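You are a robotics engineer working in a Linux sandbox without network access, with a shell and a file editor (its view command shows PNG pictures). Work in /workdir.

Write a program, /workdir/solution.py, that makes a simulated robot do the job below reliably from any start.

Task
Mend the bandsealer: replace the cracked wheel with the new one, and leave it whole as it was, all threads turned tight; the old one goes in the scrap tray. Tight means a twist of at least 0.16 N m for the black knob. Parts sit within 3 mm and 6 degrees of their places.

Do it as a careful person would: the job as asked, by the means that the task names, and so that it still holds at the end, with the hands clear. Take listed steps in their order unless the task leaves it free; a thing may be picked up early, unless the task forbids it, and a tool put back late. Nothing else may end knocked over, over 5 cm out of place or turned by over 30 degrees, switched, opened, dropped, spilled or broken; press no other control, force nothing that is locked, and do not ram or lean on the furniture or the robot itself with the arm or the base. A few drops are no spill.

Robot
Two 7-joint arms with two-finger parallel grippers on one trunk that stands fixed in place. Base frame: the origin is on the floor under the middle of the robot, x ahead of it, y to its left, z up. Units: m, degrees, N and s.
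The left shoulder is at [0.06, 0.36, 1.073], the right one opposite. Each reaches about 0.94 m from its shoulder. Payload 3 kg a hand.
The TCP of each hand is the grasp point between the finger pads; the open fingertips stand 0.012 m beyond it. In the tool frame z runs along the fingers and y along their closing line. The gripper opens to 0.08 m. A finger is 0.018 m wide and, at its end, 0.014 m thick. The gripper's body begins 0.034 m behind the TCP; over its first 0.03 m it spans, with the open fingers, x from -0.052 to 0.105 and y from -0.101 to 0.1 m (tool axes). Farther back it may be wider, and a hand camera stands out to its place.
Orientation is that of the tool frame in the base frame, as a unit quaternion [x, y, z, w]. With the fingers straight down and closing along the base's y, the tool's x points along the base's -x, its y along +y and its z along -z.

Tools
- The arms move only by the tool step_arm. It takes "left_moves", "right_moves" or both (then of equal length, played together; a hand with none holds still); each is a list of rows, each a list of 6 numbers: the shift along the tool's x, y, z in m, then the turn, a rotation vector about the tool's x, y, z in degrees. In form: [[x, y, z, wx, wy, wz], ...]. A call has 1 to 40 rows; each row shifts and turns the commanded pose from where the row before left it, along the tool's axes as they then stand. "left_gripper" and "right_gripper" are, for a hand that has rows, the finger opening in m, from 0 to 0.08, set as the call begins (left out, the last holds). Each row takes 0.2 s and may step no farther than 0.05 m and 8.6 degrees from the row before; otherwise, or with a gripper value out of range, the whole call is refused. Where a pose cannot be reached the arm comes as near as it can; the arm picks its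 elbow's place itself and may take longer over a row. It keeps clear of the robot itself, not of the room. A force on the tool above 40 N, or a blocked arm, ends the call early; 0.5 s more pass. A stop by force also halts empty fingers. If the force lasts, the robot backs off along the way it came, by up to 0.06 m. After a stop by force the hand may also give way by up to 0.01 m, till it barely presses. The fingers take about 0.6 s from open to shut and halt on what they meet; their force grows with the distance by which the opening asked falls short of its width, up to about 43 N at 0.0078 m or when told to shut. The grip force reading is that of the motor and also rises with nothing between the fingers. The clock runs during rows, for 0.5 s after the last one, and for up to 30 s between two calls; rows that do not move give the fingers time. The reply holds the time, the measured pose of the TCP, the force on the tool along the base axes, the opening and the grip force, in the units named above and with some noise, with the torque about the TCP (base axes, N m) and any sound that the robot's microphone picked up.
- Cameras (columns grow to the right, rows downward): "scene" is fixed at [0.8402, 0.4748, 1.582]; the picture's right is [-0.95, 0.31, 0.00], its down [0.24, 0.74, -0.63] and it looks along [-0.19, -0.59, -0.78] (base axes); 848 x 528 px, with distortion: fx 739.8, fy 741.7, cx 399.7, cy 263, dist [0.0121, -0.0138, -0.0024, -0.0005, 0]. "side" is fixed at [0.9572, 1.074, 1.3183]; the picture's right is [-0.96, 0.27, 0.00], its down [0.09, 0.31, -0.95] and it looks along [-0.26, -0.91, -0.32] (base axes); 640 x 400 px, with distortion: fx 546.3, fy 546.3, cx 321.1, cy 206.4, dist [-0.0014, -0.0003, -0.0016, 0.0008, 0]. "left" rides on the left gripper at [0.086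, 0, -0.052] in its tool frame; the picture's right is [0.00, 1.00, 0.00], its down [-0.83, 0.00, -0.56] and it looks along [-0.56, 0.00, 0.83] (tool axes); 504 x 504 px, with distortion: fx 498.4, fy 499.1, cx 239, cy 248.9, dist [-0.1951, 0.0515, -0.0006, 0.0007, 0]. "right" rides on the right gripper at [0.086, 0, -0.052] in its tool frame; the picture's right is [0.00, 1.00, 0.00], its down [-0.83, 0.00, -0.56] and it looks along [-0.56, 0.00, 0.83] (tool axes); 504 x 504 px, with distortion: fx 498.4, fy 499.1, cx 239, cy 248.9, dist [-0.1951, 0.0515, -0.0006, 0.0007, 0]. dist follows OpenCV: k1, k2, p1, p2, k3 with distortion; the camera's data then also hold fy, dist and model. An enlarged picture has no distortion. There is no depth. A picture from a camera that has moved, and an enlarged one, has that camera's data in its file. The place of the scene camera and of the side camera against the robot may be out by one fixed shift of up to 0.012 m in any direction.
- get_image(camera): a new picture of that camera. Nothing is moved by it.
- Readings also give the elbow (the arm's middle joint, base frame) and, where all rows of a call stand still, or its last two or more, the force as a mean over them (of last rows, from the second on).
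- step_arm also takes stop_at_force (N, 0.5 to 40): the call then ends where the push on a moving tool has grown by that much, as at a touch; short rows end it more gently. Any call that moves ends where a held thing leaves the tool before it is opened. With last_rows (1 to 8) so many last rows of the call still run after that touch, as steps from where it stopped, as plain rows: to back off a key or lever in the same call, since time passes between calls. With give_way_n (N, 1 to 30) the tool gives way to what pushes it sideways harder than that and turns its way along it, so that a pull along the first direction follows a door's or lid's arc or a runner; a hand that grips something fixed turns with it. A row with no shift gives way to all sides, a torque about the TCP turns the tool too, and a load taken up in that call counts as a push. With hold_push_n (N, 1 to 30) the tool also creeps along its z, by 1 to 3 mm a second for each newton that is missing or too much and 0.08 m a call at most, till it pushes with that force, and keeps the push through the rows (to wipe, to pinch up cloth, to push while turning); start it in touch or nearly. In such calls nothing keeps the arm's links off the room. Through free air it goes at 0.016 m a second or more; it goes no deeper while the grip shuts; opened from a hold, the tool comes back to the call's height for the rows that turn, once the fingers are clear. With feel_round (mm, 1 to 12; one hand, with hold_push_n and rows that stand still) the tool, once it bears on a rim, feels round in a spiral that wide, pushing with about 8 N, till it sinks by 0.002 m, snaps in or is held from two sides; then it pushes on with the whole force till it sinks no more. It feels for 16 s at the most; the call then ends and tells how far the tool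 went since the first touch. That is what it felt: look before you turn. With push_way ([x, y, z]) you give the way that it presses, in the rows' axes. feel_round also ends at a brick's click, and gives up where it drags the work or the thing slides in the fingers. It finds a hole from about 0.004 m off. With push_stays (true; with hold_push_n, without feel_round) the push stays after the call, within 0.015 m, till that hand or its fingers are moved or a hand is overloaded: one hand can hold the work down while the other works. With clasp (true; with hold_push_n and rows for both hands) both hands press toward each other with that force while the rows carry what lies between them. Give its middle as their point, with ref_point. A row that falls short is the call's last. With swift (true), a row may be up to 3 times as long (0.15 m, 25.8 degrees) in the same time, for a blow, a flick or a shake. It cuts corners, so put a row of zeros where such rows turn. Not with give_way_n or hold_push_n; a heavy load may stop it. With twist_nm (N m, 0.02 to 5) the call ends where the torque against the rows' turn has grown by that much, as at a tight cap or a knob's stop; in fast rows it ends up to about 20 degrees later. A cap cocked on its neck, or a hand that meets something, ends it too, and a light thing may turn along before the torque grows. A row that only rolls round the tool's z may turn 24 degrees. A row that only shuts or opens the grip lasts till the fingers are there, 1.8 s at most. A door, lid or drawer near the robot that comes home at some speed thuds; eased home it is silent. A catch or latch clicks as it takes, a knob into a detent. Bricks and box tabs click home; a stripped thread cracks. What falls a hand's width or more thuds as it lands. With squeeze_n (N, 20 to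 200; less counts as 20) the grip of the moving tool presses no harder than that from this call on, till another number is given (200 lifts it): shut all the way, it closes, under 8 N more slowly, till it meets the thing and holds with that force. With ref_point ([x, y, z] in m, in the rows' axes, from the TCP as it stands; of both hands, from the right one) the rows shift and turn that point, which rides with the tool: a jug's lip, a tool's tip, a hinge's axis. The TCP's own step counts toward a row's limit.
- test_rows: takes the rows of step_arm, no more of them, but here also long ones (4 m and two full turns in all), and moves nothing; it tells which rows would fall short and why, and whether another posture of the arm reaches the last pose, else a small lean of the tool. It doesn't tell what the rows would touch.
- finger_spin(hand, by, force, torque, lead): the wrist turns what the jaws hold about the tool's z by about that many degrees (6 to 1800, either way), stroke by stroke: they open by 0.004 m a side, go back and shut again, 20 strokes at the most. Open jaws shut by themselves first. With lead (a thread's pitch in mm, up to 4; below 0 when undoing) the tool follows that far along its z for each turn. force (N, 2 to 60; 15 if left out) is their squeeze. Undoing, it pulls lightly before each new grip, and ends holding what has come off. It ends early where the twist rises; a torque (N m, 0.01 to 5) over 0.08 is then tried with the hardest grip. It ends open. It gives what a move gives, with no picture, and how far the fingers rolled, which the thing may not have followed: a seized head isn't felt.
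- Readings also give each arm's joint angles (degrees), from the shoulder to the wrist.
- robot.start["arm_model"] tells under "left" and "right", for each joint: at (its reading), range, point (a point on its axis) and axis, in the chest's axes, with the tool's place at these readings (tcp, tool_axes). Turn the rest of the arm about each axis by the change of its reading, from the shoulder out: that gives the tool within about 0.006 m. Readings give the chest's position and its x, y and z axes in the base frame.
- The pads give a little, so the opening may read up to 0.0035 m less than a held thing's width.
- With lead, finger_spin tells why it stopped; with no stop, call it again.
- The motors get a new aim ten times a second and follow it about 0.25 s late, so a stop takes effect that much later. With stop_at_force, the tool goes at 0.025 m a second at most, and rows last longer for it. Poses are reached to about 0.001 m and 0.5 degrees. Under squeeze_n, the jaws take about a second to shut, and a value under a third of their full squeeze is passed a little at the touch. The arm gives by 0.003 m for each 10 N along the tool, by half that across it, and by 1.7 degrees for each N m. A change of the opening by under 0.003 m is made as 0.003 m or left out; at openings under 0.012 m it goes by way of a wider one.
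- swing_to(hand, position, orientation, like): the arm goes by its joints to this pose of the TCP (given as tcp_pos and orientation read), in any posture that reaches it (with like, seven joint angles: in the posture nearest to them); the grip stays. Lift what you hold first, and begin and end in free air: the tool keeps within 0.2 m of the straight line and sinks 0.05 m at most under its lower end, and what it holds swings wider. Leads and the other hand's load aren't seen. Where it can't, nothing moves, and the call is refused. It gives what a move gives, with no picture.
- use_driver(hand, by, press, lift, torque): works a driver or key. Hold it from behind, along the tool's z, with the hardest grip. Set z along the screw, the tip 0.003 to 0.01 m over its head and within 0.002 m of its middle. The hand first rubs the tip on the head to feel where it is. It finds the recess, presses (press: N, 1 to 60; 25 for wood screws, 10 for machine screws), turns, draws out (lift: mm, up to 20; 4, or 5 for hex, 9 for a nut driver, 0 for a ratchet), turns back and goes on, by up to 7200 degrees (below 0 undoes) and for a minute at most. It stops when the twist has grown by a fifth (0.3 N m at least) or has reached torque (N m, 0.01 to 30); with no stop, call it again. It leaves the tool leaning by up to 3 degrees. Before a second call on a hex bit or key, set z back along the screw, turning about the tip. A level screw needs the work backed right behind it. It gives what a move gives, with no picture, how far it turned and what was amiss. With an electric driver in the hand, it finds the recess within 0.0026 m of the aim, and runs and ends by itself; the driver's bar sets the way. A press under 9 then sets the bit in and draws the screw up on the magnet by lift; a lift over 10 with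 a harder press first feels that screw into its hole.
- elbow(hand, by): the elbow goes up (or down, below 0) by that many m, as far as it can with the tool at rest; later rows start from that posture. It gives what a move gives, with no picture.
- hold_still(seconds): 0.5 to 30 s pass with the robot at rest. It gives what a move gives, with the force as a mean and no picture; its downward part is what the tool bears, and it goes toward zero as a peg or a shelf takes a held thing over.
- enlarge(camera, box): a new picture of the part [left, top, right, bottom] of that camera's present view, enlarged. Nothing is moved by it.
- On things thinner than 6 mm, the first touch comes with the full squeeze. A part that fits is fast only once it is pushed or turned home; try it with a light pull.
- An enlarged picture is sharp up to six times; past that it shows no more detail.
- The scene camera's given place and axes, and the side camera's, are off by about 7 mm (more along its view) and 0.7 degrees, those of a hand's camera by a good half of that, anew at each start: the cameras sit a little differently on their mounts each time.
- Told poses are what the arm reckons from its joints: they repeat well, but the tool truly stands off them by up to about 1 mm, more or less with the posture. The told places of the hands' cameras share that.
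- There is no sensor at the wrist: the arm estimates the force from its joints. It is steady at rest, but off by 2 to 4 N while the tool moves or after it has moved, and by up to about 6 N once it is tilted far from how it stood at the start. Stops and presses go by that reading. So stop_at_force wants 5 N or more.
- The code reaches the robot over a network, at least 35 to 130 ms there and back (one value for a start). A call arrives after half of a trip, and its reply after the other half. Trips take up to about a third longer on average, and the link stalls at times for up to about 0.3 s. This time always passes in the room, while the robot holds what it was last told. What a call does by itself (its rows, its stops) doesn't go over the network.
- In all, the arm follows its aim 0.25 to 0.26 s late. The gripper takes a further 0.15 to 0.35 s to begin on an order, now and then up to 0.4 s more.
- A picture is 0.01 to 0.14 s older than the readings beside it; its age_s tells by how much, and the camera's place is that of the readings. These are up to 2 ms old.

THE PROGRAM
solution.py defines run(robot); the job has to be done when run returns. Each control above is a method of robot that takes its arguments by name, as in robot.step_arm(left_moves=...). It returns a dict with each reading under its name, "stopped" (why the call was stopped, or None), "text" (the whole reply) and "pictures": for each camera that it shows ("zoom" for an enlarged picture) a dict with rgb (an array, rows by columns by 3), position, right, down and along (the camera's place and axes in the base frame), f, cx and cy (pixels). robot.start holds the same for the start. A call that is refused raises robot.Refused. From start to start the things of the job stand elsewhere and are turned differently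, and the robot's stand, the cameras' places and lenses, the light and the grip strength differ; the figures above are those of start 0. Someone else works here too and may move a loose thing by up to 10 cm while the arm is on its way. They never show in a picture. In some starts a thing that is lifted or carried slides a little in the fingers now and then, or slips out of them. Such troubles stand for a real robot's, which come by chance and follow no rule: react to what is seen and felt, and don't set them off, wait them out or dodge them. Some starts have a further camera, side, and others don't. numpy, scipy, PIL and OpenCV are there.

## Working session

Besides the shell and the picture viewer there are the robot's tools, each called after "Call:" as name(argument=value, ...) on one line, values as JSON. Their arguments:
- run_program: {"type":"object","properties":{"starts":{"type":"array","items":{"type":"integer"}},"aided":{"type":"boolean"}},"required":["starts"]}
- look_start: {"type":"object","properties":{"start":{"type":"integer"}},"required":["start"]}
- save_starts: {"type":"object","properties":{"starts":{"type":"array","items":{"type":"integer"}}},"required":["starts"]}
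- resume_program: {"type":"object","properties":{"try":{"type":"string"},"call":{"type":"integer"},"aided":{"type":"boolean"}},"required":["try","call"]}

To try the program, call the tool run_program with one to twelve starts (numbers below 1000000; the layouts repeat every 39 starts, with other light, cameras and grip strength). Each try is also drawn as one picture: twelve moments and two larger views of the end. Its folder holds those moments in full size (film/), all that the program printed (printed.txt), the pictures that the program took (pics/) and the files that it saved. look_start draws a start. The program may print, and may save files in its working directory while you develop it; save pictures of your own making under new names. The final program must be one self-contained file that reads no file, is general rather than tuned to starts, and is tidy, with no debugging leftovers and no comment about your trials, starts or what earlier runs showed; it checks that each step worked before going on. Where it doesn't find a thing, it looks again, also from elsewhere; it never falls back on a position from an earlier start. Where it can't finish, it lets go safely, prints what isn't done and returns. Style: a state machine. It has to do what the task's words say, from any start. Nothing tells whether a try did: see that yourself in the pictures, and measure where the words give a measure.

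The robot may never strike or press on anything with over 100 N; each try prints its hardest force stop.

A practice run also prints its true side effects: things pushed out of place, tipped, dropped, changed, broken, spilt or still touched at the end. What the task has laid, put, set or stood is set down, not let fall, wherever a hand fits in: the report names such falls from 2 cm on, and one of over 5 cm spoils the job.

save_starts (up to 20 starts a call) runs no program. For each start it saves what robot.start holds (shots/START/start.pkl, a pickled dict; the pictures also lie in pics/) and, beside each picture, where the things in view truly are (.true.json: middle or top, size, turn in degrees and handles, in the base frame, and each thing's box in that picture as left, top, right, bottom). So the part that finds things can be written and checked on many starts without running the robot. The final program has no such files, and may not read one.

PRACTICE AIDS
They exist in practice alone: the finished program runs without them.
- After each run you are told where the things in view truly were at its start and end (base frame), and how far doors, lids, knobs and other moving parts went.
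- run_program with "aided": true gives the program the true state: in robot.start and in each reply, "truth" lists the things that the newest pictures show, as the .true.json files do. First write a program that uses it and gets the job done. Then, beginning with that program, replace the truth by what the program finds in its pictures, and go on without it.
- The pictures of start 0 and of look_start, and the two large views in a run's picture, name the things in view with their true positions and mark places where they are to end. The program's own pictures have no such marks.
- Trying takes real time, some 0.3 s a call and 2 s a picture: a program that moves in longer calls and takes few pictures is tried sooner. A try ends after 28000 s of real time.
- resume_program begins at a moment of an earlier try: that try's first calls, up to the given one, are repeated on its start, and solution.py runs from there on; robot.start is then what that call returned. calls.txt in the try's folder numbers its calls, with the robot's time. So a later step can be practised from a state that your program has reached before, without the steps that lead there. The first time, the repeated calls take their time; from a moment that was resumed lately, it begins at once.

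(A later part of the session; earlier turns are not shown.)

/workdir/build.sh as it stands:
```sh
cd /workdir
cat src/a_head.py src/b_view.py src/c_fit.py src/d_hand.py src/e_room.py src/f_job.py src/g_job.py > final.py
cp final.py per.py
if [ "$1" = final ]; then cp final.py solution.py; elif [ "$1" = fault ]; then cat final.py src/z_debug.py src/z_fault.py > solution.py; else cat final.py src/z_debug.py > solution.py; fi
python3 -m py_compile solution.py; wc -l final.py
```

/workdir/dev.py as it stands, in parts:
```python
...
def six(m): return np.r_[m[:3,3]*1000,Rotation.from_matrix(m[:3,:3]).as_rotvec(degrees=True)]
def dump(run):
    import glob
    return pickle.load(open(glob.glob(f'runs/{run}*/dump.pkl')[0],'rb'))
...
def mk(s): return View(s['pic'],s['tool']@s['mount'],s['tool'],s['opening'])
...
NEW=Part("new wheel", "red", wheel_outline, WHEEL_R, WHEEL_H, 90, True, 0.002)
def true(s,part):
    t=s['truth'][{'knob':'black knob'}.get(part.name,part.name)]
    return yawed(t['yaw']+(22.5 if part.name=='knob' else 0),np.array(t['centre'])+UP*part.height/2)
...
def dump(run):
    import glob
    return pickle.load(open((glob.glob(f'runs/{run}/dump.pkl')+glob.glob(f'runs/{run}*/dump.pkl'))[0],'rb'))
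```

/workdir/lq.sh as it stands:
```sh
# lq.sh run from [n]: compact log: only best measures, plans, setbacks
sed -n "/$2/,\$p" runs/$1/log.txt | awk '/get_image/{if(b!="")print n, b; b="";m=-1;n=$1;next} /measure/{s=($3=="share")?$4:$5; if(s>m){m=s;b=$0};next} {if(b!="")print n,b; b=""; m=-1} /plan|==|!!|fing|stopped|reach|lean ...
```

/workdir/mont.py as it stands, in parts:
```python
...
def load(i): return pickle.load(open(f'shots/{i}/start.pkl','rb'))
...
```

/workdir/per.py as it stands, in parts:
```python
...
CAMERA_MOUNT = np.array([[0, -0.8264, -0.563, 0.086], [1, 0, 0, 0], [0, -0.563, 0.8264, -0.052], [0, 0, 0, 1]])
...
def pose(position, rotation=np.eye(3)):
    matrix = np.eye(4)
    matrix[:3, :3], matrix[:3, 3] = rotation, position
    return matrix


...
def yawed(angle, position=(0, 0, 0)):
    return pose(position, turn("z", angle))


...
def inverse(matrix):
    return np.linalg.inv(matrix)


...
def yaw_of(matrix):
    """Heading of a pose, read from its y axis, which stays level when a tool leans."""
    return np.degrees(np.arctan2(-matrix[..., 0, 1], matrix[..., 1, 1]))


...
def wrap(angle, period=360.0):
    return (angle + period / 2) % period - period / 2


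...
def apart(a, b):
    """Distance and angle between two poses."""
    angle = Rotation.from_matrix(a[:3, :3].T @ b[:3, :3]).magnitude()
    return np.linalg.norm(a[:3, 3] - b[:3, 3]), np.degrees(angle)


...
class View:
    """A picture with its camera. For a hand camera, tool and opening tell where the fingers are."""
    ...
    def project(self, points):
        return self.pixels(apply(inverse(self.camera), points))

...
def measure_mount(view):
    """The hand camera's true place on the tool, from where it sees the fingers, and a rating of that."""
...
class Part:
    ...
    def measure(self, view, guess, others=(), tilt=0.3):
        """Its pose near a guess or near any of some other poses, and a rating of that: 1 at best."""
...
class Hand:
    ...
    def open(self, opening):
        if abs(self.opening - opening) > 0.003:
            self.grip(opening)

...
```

```bash
cd /workdir; cat runs/031_start331/calls.txt | awk '$1>=95' | awk '{printf "%s:%s:%s ", $1,$2,substr($4,1,4)}'; echo; ls runs/031_start331/pics | tr '\n' ' '; cat runs/031_start331/pics/$(ls runs/031_start331/pics | grep json | tail -1)
```

```text
95:315.3:step 96:315.4:get_ 97:317.2:get_ 98:318.9:step 99:320.8:step 100:322.4:step 101:323.5:step 102:325.3:step 103:325.3:get_ 104:328.0:step 105:329.9:step 106:332.2:step 107:334.7:step 108:335.6:step 109:336.8:step 110:336.8:get_ 111:338.1:step 112:340.2:step 113:340.3:get_ 114:343.0:step 115:346.5:step 116:347.5:step 117:347.5:get_ 118:352.3:step 119:353.0:step 120:353.0:get_ 121:354.5:step 122:356.8:step 123:356.9:get_ 124:359.2:step 125:360.5:step 126:363.1:step 127:365.4:step 128:367.8:step 129:369.7:step 130:369.7:get_ 131:374.7:step 132:374.8:get_ 133:378.7:step 134:378.7:get_ 135:382.3:step 136:383.2:step 137:383.3:get_ 138:386.7:step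 139:388.7:step 140:390.3:step 141:391.4:step 142:393.0:step 143:393.0:get_ 144:395.1:step 145:397.0:step 146:397.0:get_ 147:398.3:step 148:400.4:step 149:400.5:get_ 150:402.8:step 151:404.2:step 152:406.2:step 153:408.4:step 154:409.3:step 155:409.4:get_ 156:412.7:step 157:414.2:step 158:415.1:step 159:416.1:step 160:417.0:step 161:418.0:step 162:419.8:step 163:419.8:get_ 164:427.7:step 165:427.7:get_ 166:432.4:step 167:432.5:get_ 168:436.4:step 169:436.4:get_ 170:440.1:step 171:441.0:step 172:441.1:get_ 173:443.6:step 174:445.6:step 175:447.1:step 176:448.3:step 177:449.8:step 178:449.9:get_ 179:451.9:step 180:452.6:get_ 181:454.1:step 182:456.4:step 183:456.4:get_ 184:458.9:step 185:462.6:step 186:465.0:step 187:465.7:step 188:465.8:get_ 189:470.4:step 190:472.8:step 191:473.5:step 192:473.6:get_ 193:474.9:step 194:477.3:step 195:477.3:get_ 196:479.5:step 197:480.9:step 198:482.8:step 199:484.1:step 200:486.7:step 201:487.7:step 202:490.1:step 203:491.1:step 204:491.1:get_ 205:494.9:step 206:495.6:step 207:495.6:get_ 208:499.1:step 209:499.8:step 210:499.9:get_ 211:501.4:step 212:501.5:get_ 213:502.6:step 214:502.7:get_ 215:506.6:step 216:506.7:get_ 217:508.2:step 218:508.2:get_ 219:509.4:step 220:509.4:get_ 221:513.2:step 222:515.5:step 223:515.5:get_ 224:516.9:step 225:519.1:step 226:519.1:get_ 227:521.4:step 228:522.7:step 229:524.7:step 230:526.4:step 231:527.4:step 232:527.4:get_ 233:531.1:step 234:532.7:step 235:533.6:step 236:534.5:step 237:535.5:step 238:536.4:step 239:538.3:step 240:538.4:get_ 241:546.9:step 242:547.0:get_ 243:551.9:step 244:551.9:get_ 245:556.0:step 246:556.1:get_ 247:559.8:step 248:560.7:step 249:560.8:get_ 250:564.4:step 251:564.5:get_ 252:567.9:step 253:567.9:get_ 254:572.5:step 255:572.5:get_ 256:576.8:step 257:577.7:step 258:577.8:get_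 259:580.7:step 260:581.5:step 261:581.5:get_ 262:585.1:step 263:586.1:step 264:586.1:get_ 265:589.1:step 266:589.2:get_ 267:592.6:step 268:592.7:get_ 269:597.8:step 270:598.9:step 271:600.6:step 272:600.7:get_ 273:604.2:step 274:605.6:step 
000_left.json 000_left.png 000_right.json 000_right.png 000_scene.json 000_scene.png 000_side.json 000_side.png 005_scene.json 005_scene.png 006_side.json 006_side.png 010_right.json 010_right.png 013_right.json 013_right.png 015_right.json 015_right.png 017_right.json 017_right.png 020_right.json 020_right.png 021_scene.json 021_scene.png 022_side.json 022_side.png 024_right.json 024_right.png 027_right.json 027_right.png 029_right.json 029_right.png 032_right.json 032_right.png 034_right.json 034_right.png 036_right.json 036_right.png 037_scene.json 037_scene.png 038_side.json 038_side.png 043_right.json 043_right.png 045_right.json 045_right.png 048_right.json 048_right.png 053_right.json 053_right.png 062_right.json 062_right.png 070_right.json 070_right.png 079_right.json 079_right.png 089_right.json 089_right.png 096_right.json 096_right.png 101_right.json 101_right.png 105_right.json 105_right.png 112_right.json 112_right.png 113_right.json 113_right.png 120_right.json 120_right.png 127_right.json 127_right.png 131_right.json 131_right.png 135_right.json 135_right.png 138_right.json 138_right.png 142_right.json 142_right.png 149_right.json 149_right.png 151_right.json 151_right.png 154_right.json 154_right.png 157_right.json 157_right.png 163_right.json 163_right.png 166_right.json 166_right.png 170_right.json 170_right.png 176_right.json 176_right.png 184_right.json 184_right.png 187_right.json 187_right.png 189_right.json 189_right.png 191_right.json 191_right.png 194_right.json 194_right.png 200_right.json 200_right.png 203_right.json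 203_right.png 206_right.json 206_right.png 211_right.json 211_right.png 215_right.json 215_right.png 219_right.json 219_right.png 228_right.json 228_right.png 231_right.json 231_right.png 234_right.json 234_right.png 236_right.json 236_right.png 239_right.json 239_right.png 241_right.json 241_right.png 243_right.json 243_right.png 245_right.json 245_right.png 248_right.json 248_right.png 251_right.json 251_right.png 257_right.json 257_right.png 266_right.json 266_right.png 268_right.json 268_right.png 270_right.json 270_right.png 272_right.json 272_right.png 276_right.json 276_right.png 278_right.json 278_right.png 280_right.json 280_right.png 282_right.json 282_right.png 285_right.json 285_right.png 288_right.json 288_right.png 291_right.json 291_right.png 293_right.json 293_right.png 296_right.json 296_right.png 300_right.json 300_right.png {"position": [0.4678, -0.3097, 0.9417], "right": [0.1026, 0.9947, 0.0036], "down": [0.8213, -0.0869, 0.5638], "along": [0.5612, -0.0549, -0.8259], "f": 498.4, "cx": 239.0, "cy": 248.9, "fy": 499.1, "dist": [-0.1951, 0.0515, -0.0006, 0.0007, 0], "model": "radial", "age_s": 0.04}
```

View /workdir/runs/031_start331/film.png

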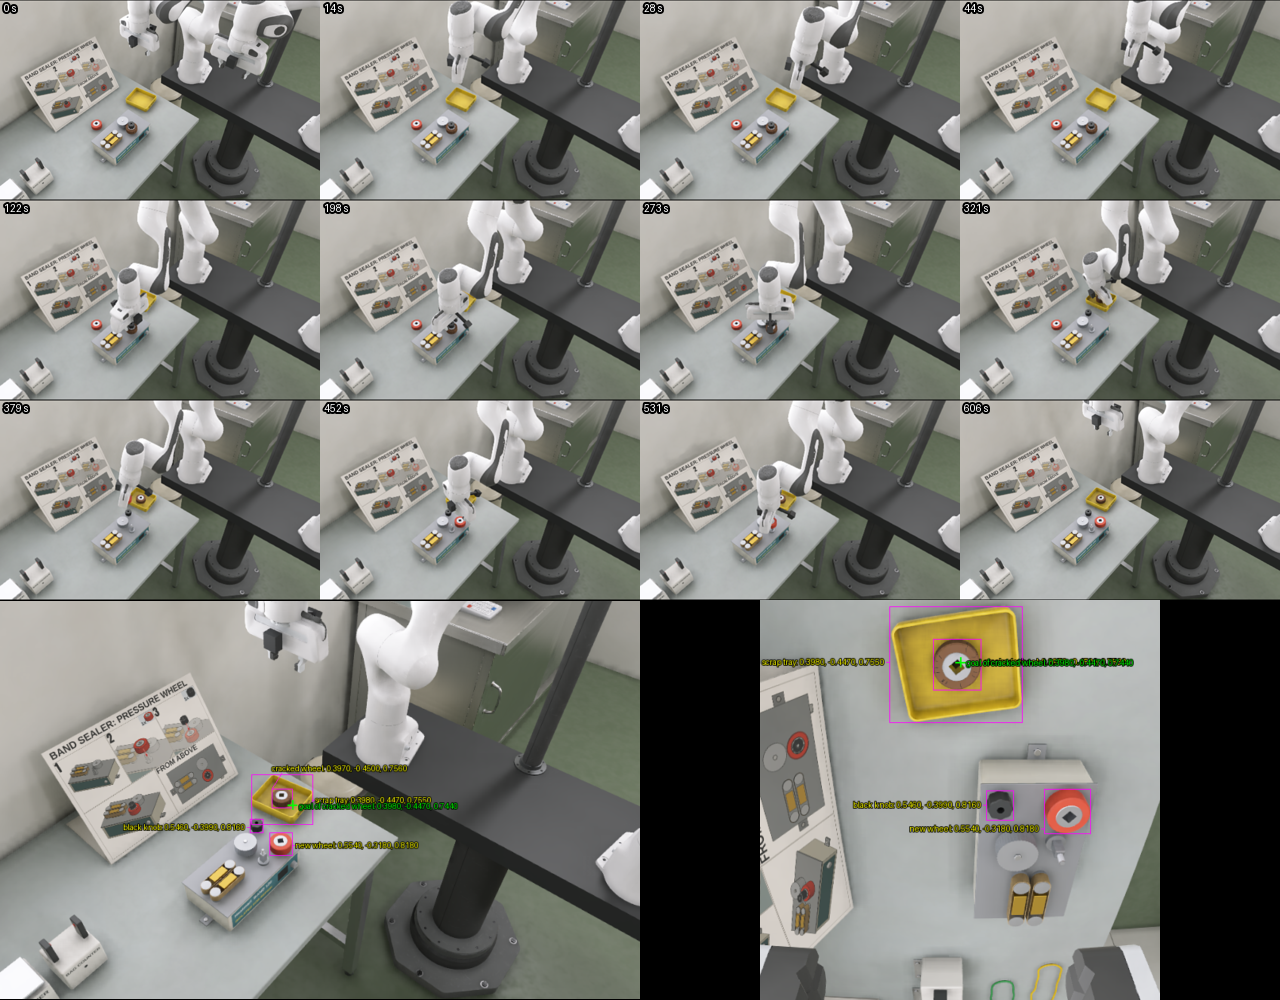

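```bash
cd /workdir; cat > t45.py <<'E'
import sys,cv2,numpy as np,glob
run,size,cols=sys.argv[1],int(sys.argv[2]),int(sys.argv[3]); ns=sys.argv[4].split(',')
ims=[]
for n in ns:
    f=[x for x in glob.glob(f'runs/{run}/pics/{int(n):03d}_*.png')][0]
    im=cv2.resize(cv2.imread(f),(size,size),interpolation=cv2.INTER_AREA);cv2.putText(im,n,(4,18),0,.6,(255,0,0),2);ims.append(im)
while len(ims)%cols: ims.append(ims[0]*0)
cv2.imwrite('v/a.jpg',np.vstack([np.hstack(ims[i:i+cols]) for i in range(0,len(ims),cols)]),[1,88])
E
python3 t45.py 031_start331 300 5 96,135,138,142,149,151,163,170,176,184,187,189,215,228,251,257,266,268,270,296
```

```text
(no output)
```

View /workdir/v/a.jpg

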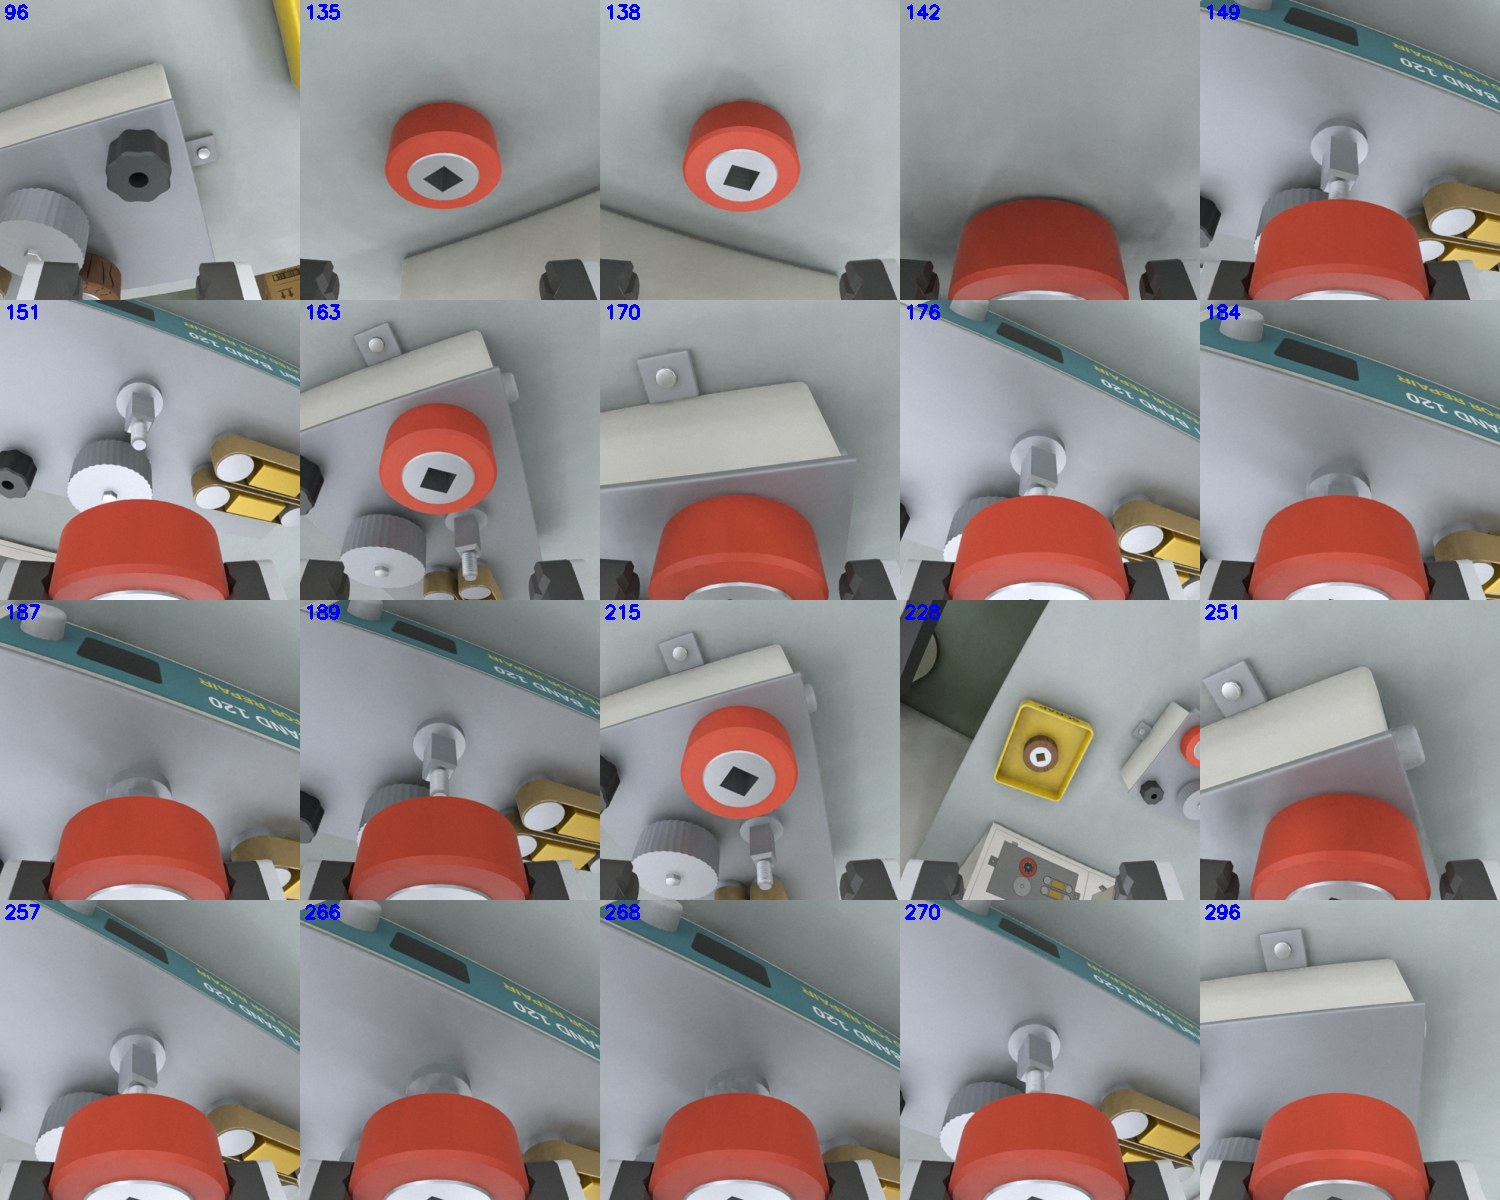

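```bash
cd /workdir; cp solution.py final_v7.py; cp -r src src_v7; sh build.sh; cat runs/031_start332/calls.txt | awk '$1>=95 && $1<=215' | awk '{printf "%s:%s:%s ", $1,$2,substr($4,1,4)}'; echo; ls runs/031_start332/pics | grep png | tr '\n' ' '
```

```text
1583 final.py
95:318.9:step 96:321.0:step 97:323.0:step 98:324.4:step 99:325.9:step 100:326.0:get_ 101:332.9:step 102:336.0:step 103:339.1:step 104:339.9:step 105:341.6:step 106:344.0:step 107:346.3:step 108:346.4:get_ 109:348.0:step 110:350.6:step 111:351.6:step 112:352.7:step 113:352.8:get_ 114:356.8:step 115:358.1:step 116:360.4:step 117:361.4:step 118:361.4:get_ 119:364.1:step 120:364.2:get_ 121:365.4:step 122:365.4:get_ 123:370.6:step 124:370.7:get_ 125:372.1:step 126:372.1:get_ 127:373.4:step 128:373.5:get_ 129:381.6:step 130:382.3:step 131:382.4:get_ 132:383.6:step 133:383.6:get_ 134:384.8:step 135:384.8:get_ 136:387.8:step 137:389.8:step 138:391.5:step 139:391.5:get_ 140:393.8:step 141:393.8:get_ 142:394.9:step 143:395.0:get_ 144:399.6:step 145:399.7:get_ 146:401.2:step 147:401.3:get_ 148:402.4:step 149:402.5:get_ 150:410.3:step 151:411.1:step 152:411.1:get_ 153:412.3:step 154:412.4:get_ 155:413.5:step 156:413.6:get_ 157:416.7:step 158:418.7:step 159:420.4:step 160:420.4:get_ 161:422.6:step 162:422.7:get_ 163:423.9:step 164:424.0:get_ 165:428.8:step 166:428.9:get_ 167:430.3:step 168:430.4:get_ 169:431.6:step 170:431.6:get_ 171:439.4:step 172:440.2:step 173:440.2:get_ 174:441.4:step 175:441.4:get_ 176:442.6:step 177:442.7:get_ 178:445.8:step 179:447.8:step 180:449.5:step 181:449.5:get_ 182:451.7:step 183:451.7:get_ 184:452.9:step 185:452.9:get_ 186:458.0:step 187:458.9:step 188:459.0:get_ 189:460.4:step 190:460.5:get_ 191:461.8:step 192:461.9:get_ 193:467.3:step 194:470.6:step 195:472.9:step 196:475.3:step 197:476.8:step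 198:476.8:get_ 199:478.2:step 200:480.4:step 201:480.4:get_ 202:482.3:step 203:483.6:step 204:485.9:step 205:487.6:step 206:490.0:step 207:490.9:step 208:492.3:step 209:492.3:get_ 210:493.7:step 211:495.7:step 212:497.1:step 213:498.3:step 214:499.8:step 215:499.9:get_ 
000_left.png 000_right.png 000_scene.png 000_side.png 003_scene.png 004_side.png 009_right.png 011_right.png 013_right.png 016_right.png 019_right.png 020_scene.png 021_side.png 025_right.png 027_right.png 029_right.png 032_right.png 034_right.png 036_right.png 037_scene.png 038_side.png 042_right.png 044_right.png 046_right.png 051_right.png 061_right.png 069_right.png 078_right.png 087_right.png 094_right.png 098_right.png 101_right.png 109_right.png 110_right.png 116_right.png 125_left.png 131_left.png 136_left.png 138_left.png 140_left.png 143_left.png 145_left.png 147_left.png 150_left.png 152_left.png 154_left.png 159_left.png 161_left.png 163_left.png 165_left.png 167_left.png 169_left.png 172_left.png 175_left.png 177_left.png 181_left.png 183_left.png 185_left.png 187_left.png 189_left.png 191_left.png 195_left.png 197_left.png 199_left.png 203_left.png 205_left.png 207_left.png 210_left.png 212_left.png 214_left.png 221_left.png 224_left.png 233_left.png 239_left.png 252_right.png 255_right.png 261_right.png 270_right.png 273_right.png 276_right.png 282_right.png 290_right.png 296_right.png 302_right.png 308_right.png 312_right.png 
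```

Call:
run_program(starts=[331,332,328], aided=true)

```text
start 331: the program ran to its end; ended at 610 s after 190 calls; force stops 0; side effects: none; picture: runs/033_start331/film.png
truly, at the start (base frame, m): new wheel middle [0.663, -0.505, 0.752], turned -82.0 degrees; black knob middle [0.61, -0.321, 0.846], turned 180.0 degrees; cracked wheel middle [0.61, -0.321, 0.824], turned -180.0 degrees; band scrap top [0.398, -0.447, 0.744], turned -172.0 degrees; scrap tray middle [0.398, -0.447, 0.755], turned -172.0 degrees; band sealer leaflet middle [0.6, -0.715, 0.873], turned 178.0 degrees
truly, at the end (base frame, m): new wheel middle [0.61, -0.321, 0.824], turned 90.0 degrees; black knob middle [0.61, -0.321, 0.846], turned 47.0 degrees; cracked wheel middle [0.396, -0.45, 0.756], turned -141.0 degrees; band scrap top [0.398, -0.447, 0.744], turned -172.0 degrees; scrap tray middle [0.398, -0.447, 0.755], turned -172.0 degrees
The new wheel is on, the knob is tight, and the cracked wheel lies in the scrap tray.
{} END

start 332: the program ran to its end; ended at 687 s after 221 calls; force stops 0; side effects: none; picture: runs/033_start332/film.png
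truly, at the start (base frame, m): new wheel middle [0.817, 0.096, 0.752], turned -97.0 degrees; black knob middle [0.721, -0.19, 0.846], turned -90.0 degrees; cracked wheel middle [0.721, -0.19, 0.824], turned -90.0 degrees; band scrap top [0.799, -0.39, 0.744], turned -69.0 degrees; scrap tray middle [0.799, -0.39, 0.755], turned -69.0 degrees
truly, at the end (base frame, m): new wheel middle [0.721, -0.19, 0.824], turned 180.0 degrees; black knob middle [0.721, -0.19, 0.846], turned -22.0 degrees; cracked wheel middle [0.8, -0.389, 0.756], turned -159.0 degrees; band scrap top [0.8, -0.39, 0.744], turned -69.0 degrees
The new wheel is on, the knob is tight, and the cracked wheel lies in the scrap tray.
{} END

start 328: the program ran to its end; ended at 610 s after 170 calls; force stops 0; side effects: none; picture: runs/033_start328/film.png
truly, at the start (base frame, m): new wheel middle [0.791, 0.314, 0.752], turned 71.0 degrees; black knob middle [0.588, 0.205, 0.846], turned -135.0 degrees; cracked wheel middle [0.588, 0.205, 0.824], turned -135.0 degrees; band scrap top [0.52, 0.014, 0.744], turned -119.0 degrees; scrap tray middle [0.52, 0.014, 0.755], turned -119.0 degrees; band sealer leaflet middle [0.793, -0.067, 0.873], turned -137.0 degrees
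truly, at the end (base frame, m): new wheel middle [0.587, 0.205, 0.824], turned 135.0 degrees; black knob middle [0.588, 0.205, 0.846], turned -48.0 degrees; cracked wheel middle [0.518, 0.015, 0.756], turned 149.0 degrees; band scrap top [0.519, 0.014, 0.744], turned -119.0 degrees
The new wheel is on, the knob is tight, and the cracked wheel lies in the scrap tray.
{} END
```

```bash
cd /workdir; export OMP_NUM_THREADS=1; cat >> dev.py <<'E'
def saved(run,n,opening,mount=None):
    import glob,json
    f=glob.glob(f'runs/{run}/pics/{n:03d}_*.png')[0];p=json.load(open(f[:-3]+'json'));p['rgb']=cv2.imread(f)[...,::-1]
    tool=pose(p['position'],np.stack([p['right'],p['down'],p['along']],1))@inverse(CAMERA_MOUNT)
    tool[:3,:3]=Rotation.from_matrix(tool[:3,:3]).as_matrix()
    return View(p,tool@(CAMERA_MOUNT if mount is None else mount),tool,opening)
E
cat > t46.py <<'E'
from dev import *
run='031_start331'
for n in (10,13,15):
    m,r=measure_mount(saved(run,n,0.0498));print(n,r,six(inverse(CAMERA_MOUNT)@m))
    if n==10: M=m
print('rerun mount',six(inverse(CAMERA_MOUNT)@dump('033_start331')['shots'][-1]['mount']))
g=yawed(-82,[.663,-.505,.764])
for n in (135,138,142):
    v=saved(run,n,0.0668,M);f,r=NEW.measure(v,g);print(n,'%.2f'%r,f[:3,3].round(4),'yaw %.1f'%yaw_of(f),'middle px',v.project(f[:3,3]).round());g=f
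held=inverse(v.tool)@f
for n in (149,151):
    v=saved(run,n,0.0515,M);e=v.tool@held;f,r=NEW.measure(v,e,tilt=3.);print(n,'%.2f'%r,six(inverse(e)@f),v.project(f[:3,3]).round())
g=yawed(0,[.554,-.318,.83])
for n in (163,166,170):
    v=saved(run,n,0.0668,M);f,r=NEW.measure(v,g);print(n,'%.2f'%r,f[:3,3].round(4),'yaw %.1f'%yaw_of(f),'middle px',v.project(f[:3,3]).round());g=f
held=inverse(v.tool)@f
for n in (176,184,187,189):
    v=saved(run,n,0.0515,M);e=v.tool@held;f,r=NEW.measure(v,e,tilt=3.);print(n,'%.2f'%r,six(inverse(e)@f),v.project(f[:3,3]).round())
E
python3 t46.py; sh lq.sh 033_start331 "== fit_new" 12; sh lq.sh 033_start332 "== fit_new" 22
```

```text
10 1.0 [ 1.19 -3.71 11.15 -0.    0.    0.16]
13 0.9473684210526315 [ 1.2  -3.71 11.15 -0.    0.    0.17]
15 1.0 [ 1.21 -3.71 11.15 -0.    0.    0.17]
rerun mount [ 1.2  -3.8  10.91 -0.    0.    0.17]
135 1.00 [ 0.66 -0.51  0.77] yaw -82.6 middle px [240. 301.]
138 1.00 [ 0.66 -0.51  0.77] yaw -82.7 middle px [237. 299.]
142 0.70 [ 0.66 -0.51  0.77] yaw -81.8 middle px [232. 531.]
149 0.50 [ 0.38 -0.01  0.24 -0.35  0.7  35.98] [233. 532.]
151 0.53 [ 0.41 -0.01  0.31 -0.42  0.96 -0.74] [233. 532.]
163 0.99 [ 0.55 -0.32  0.83] yaw -38.9 middle px [231. 303.]
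166 1.00 [ 0.55 -0.32  0.83] yaw -38.9 middle px [237. 298.]
170 0.75 [ 0.55 -0.32  0.83] yaw -34.1 middle px [232. 528.]
176 0.56 [ 0.3   0.3  -0.33  0.2   0.53 21.68] [233. 527.]
184 0.57 [-0.48 -0.09  0.71  0.08 -1.49 44.44] [233. 530.]
187 0.57 [-0.38 -0.05  0.84  0.19 -0.13 44.45] [233. 531.]
189 0.56 [ 0.46  0.36 -0.19  0.31  1.86 43.78] [233. 528.]
== fit_new cpu 30
   plan new wheel right yaw(sealer) -62 lean 0 off [0.0 0.0 -2.0] gap 18 strain 0.1 None
101  new wheel share 0.10 d 0.18 tilt 61.3 err [-2.0 -2.5 -2.7] yaw 20.9 tt 0
107  new wheel share 0.44 d 0.48 tilt 0.3 err [0.6 -4.0 -2.3] yaw -0.1 tt 0
114  new wheel share 0.98 d 0.24 tilt 0.1 err [0.4 -0.7 0.5] yaw 0.1 tt 0
   plan new wheel right yaw(sealer) -83 lean 20 off [-0.0 -2.0 -2.0] gap 18 strain 0.0 None
124  new wheel share 0.99 d 0.13 tilt 0.1 err [-0.3 0.4 1.5] yaw 0.2 tt 0
127  new wheel share 0.89 d 0.09 tilt 0.4 err [-0.2 0.2 1.6] yaw 0.2 tt 0
128 step r 1 gripper=0.0  t 349.4 [0.606 -0.4609 0.7625] yaw 97.4 lean 19.8 w 0.0518 E [0.2698 -0.5228 1.2631]  
134  new wheel share 0.77 d 0.09 tilt 0.1 err [-0.5 0.2 0.9] yaw -0.1 tt 0
144 step r 16 g8 t 373.5 [0.6101 -0.3196 0.8364] yaw -89.0 lean 20.0 w 0.0518 E [0.2451 -0.236 1.3119] STOP 15 (right hand): touch
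147  new wheel share 0.84 d 0.13 tilt 0.3 err [-0.2 -0.1 1.0] yaw -0.2 tt 0
== fit_new cpu 29
   plan new wheel left yaw(sealer) 103 lean 20 off [-2.0 -1.0 -2.0] gap 17 strain 0.4 [-0.16 -0.1 -0.072]
   fit finger_outline share 0.73 at [555.9 52.5 1147.0 98.6 118.1 35.8]
   fit finger_outline share 0.97 at [701.4 69.5 831.0 84.0 107.4 54.3]
114  new wheel share 1.00 d 0.18 tilt 0.3 err [-6.7 3.3 0.4] yaw 1.4 tt 0
119  new wheel share 1.00 d 0.52 tilt 0.3 err [3.1 -3.9 -3.2] yaw -1.2 tt 0
126  new wheel share 1.00 d 0.28 tilt 0.2 err [1.0 -2.0 -1.1] yaw -1.0 tt 0
   plan new wheel left yaw(sealer) -75 lean -35 off [-11.0 -10.0 1.0] gap 4 strain 2.7 [-0.16 -0.1 -0.072]
137  new wheel share 1.00 d 0.14 tilt 0.3 err [-0.6 -1.1 0.4] yaw -0.5 tt 0
140  new wheel share 0.84 d 0.10 tilt 0.4 err [-0.4 -1.1 0.8] yaw -0.5 tt 0
141 step l 1 gripper=0.0  t 388.6 [0.8636 0.0466 0.7661] yaw -165.1 lean 35.0 w 0.0505 E [0.3661 0.253 1.034]  
145 elbo l 0 by=0.1 t 396.2 [0.6104 -0.0405 0.869] yaw -140.5 lean 20.0 w 0.0505 E [0.2748 0.224 1.2778]  ['left hand out of reach approached as far as the arm can: row 1']
148  new wheel share 0.94 d 0.10 tilt 15.1 err [-0.4 -0.9 0.6] yaw -0.4 tt 15
151 step l 12 g8 t 403.6 [0.6093 -0.0401 0.7708] yaw -139.9 lean 20.0 w 0.0505 E [0.3021 0.202 1.2259] STOP 7 (left hand): touch
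154  new wheel share 1.00 d 0.15 tilt 0.2 err [-0.3 -1.1 0.4] yaw -0.3 tt 0
   plan new wheel right yaw(sealer) -149 lean -5 off [-0.0 0.0 -2.0] gap 19 strain 0.0 None
164  new wheel share 0.99 d 0.14 tilt 0.4 err [0.2 -0.3 0.3] yaw 0.1 tt 0
167  new wheel share 1.00 d 0.10 tilt 0.9 err [0.5 -0.2 0.4] yaw 0.2 tt 0
168 step r 1 gripper=0.0  t 430.9 [0.6185 -0.0311 0.7625] yaw 120.7 lean 4.9 w 0.0514 E [0.3009 -0.22 1.2431]  
173  new wheel share 0.94 d 0.10 tilt 0.8 err [0.1 -0.2 0.3] yaw 0.7 tt 0
180  new wheel share 0.91 d 0.14 tilt 0.4 err [0.5 -0.1 0.2] yaw 0.1 tt 0
== start_knob cpu 51
```

```bash
cd /workdir; python3 t45.py 031_start332 375 4 125,131,136,138,143,150,159,165,203,210,221,224
```

```text
(no output)
```

View /workdir/v/a.jpg

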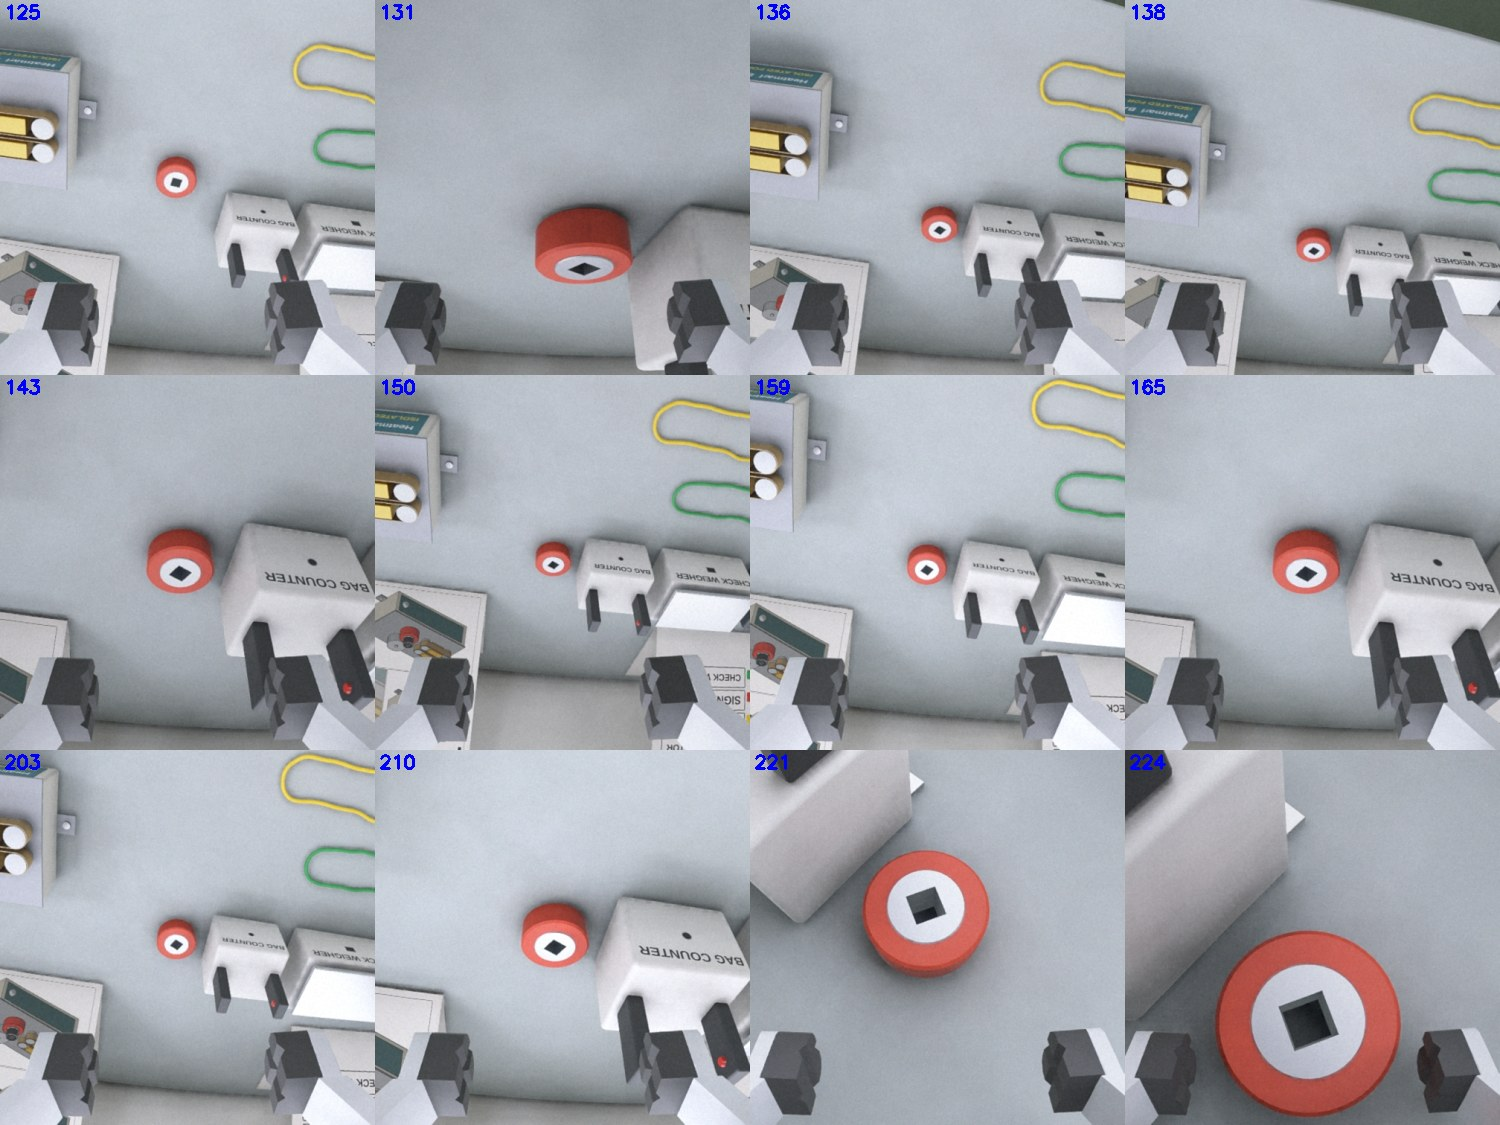

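```bash
cd /workdir; export OMP_NUM_THREADS=1; cat > t47.py <<'E'
from dev import *
import glob,sys
out=[]
for f in sorted(glob.glob('runs/02[0-9]_*/dump.pkl')+glob.glob('runs/03*/dump.pkl'))[int(sys.argv[1])::2]:
    D=pickle.load(open(f,'rb'))
    for h in ('left','right'):
        ms=[s['mount'] for s in D['shots'] if s['hand']==h]
        if ms: out.append(('m',f[5:17],six(inverse(CAMERA_MOUNT)@ms[-1])))
    for s in D['shots']:
        if s['state']!='FIT_NEW' or 'new wheel' not in s['truth'] or s['truth']['new wheel']['tilt']>3: continue
        t=true(s,NEW);v=mk(s)
        if apart(v.camera,t)[0]>0.115: continue
        g=t@yawed(2.0)
        f0,r0=NEW.measure(v,g,tilt=3.0 if s['held'] is not None else .3)
        out.append(('y',f[5:17],s['n'],v.project(f0[:3,3])[1],wrap(yaw_of(f0)-yaw_of(t),90),r0,np.linalg.norm(f0[:3,3]-t[:3,3])*1000))
pickle.dump(out,open(f'/tmp/y{sys.argv[1]}.pkl','wb'))
E
(timeout 550 python3 t47.py 0 &  timeout 550 python3 t47.py 1; wait); python3 - <<'E'
import pickle,numpy as np
np.set_printoptions(suppress=True,precision=1,linewidth=170)
o=pickle.load(open('/tmp/y0.pkl','rb'))+pickle.load(open('/tmp/y1.pkl','rb'))
m=np.array([x[2] for x in o if x[0]=='m']);print(len(m),m.mean(0),m.std(0),m.min(0),m.max(0))
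y=np.array([x[3:] for x in o if x[0]=='y'])
for a,b in((0,400),(400,450),(450,470),(470,480),(480,490),(490,500),(500,510),(510,520),(520,600)):
    k=y[(y[:,0]>=a)&(y[:,0]<b)]
    if len(k): print(a,b,len(k),'yaw rms %.1f max %.1f'%(np.sqrt((k[:,1]**2).mean()),abs(k[:,1]).max()),'rating min %.2f med %.2f'%(k[:,2].min(),np.median(k[:,2])),'pos max %.1f'%k[:,3].max())
print([(x[1],x[2],round(x[3]),round(x[4],1)) for x in o if x[0]=='y' and abs(x[4])>2.5])
E
```

```text
117 [ 0.5  0.4 -0.9  0.   0.  -0. ] [2.5 2.5 4.6 0.  0.  0.3] [ -6.1  -8.  -10.5  -0.   -0.   -0.6] [ 6.8  5.8 10.9  0.   0.   0.6]
0 400 2 yaw rms 0.8 max 1.0 rating min 0.84 med 0.92 pos max 1.5
400 450 24 yaw rms 0.4 max 1.1 rating min 0.58 med 0.93 pos max 2.7
450 470 75 yaw rms 0.6 max 2.0 rating min 0.60 med 0.93 pos max 2.1
470 480 47 yaw rms 0.6 max 2.0 rating min 0.58 med 0.95 pos max 2.2
480 490 50 yaw rms 0.7 max 2.8 rating min 0.58 med 0.94 pos max 2.0
490 500 30 yaw rms 1.2 max 2.0 rating min 0.75 med 0.94 pos max 1.9
500 510 6 yaw rms 1.4 max 2.0 rating min 0.93 med 0.98 pos max 2.5
510 520 3 yaw rms 2.0 max 2.0 rating min 0.77 med 0.81 pos max 2.1
520 600 2 yaw rms 2.0 max 2.0 rating min 0.77 med 0.83 pos max 1.6
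[('020_start33/', 89, 481, np.float64(-2.8))]
```

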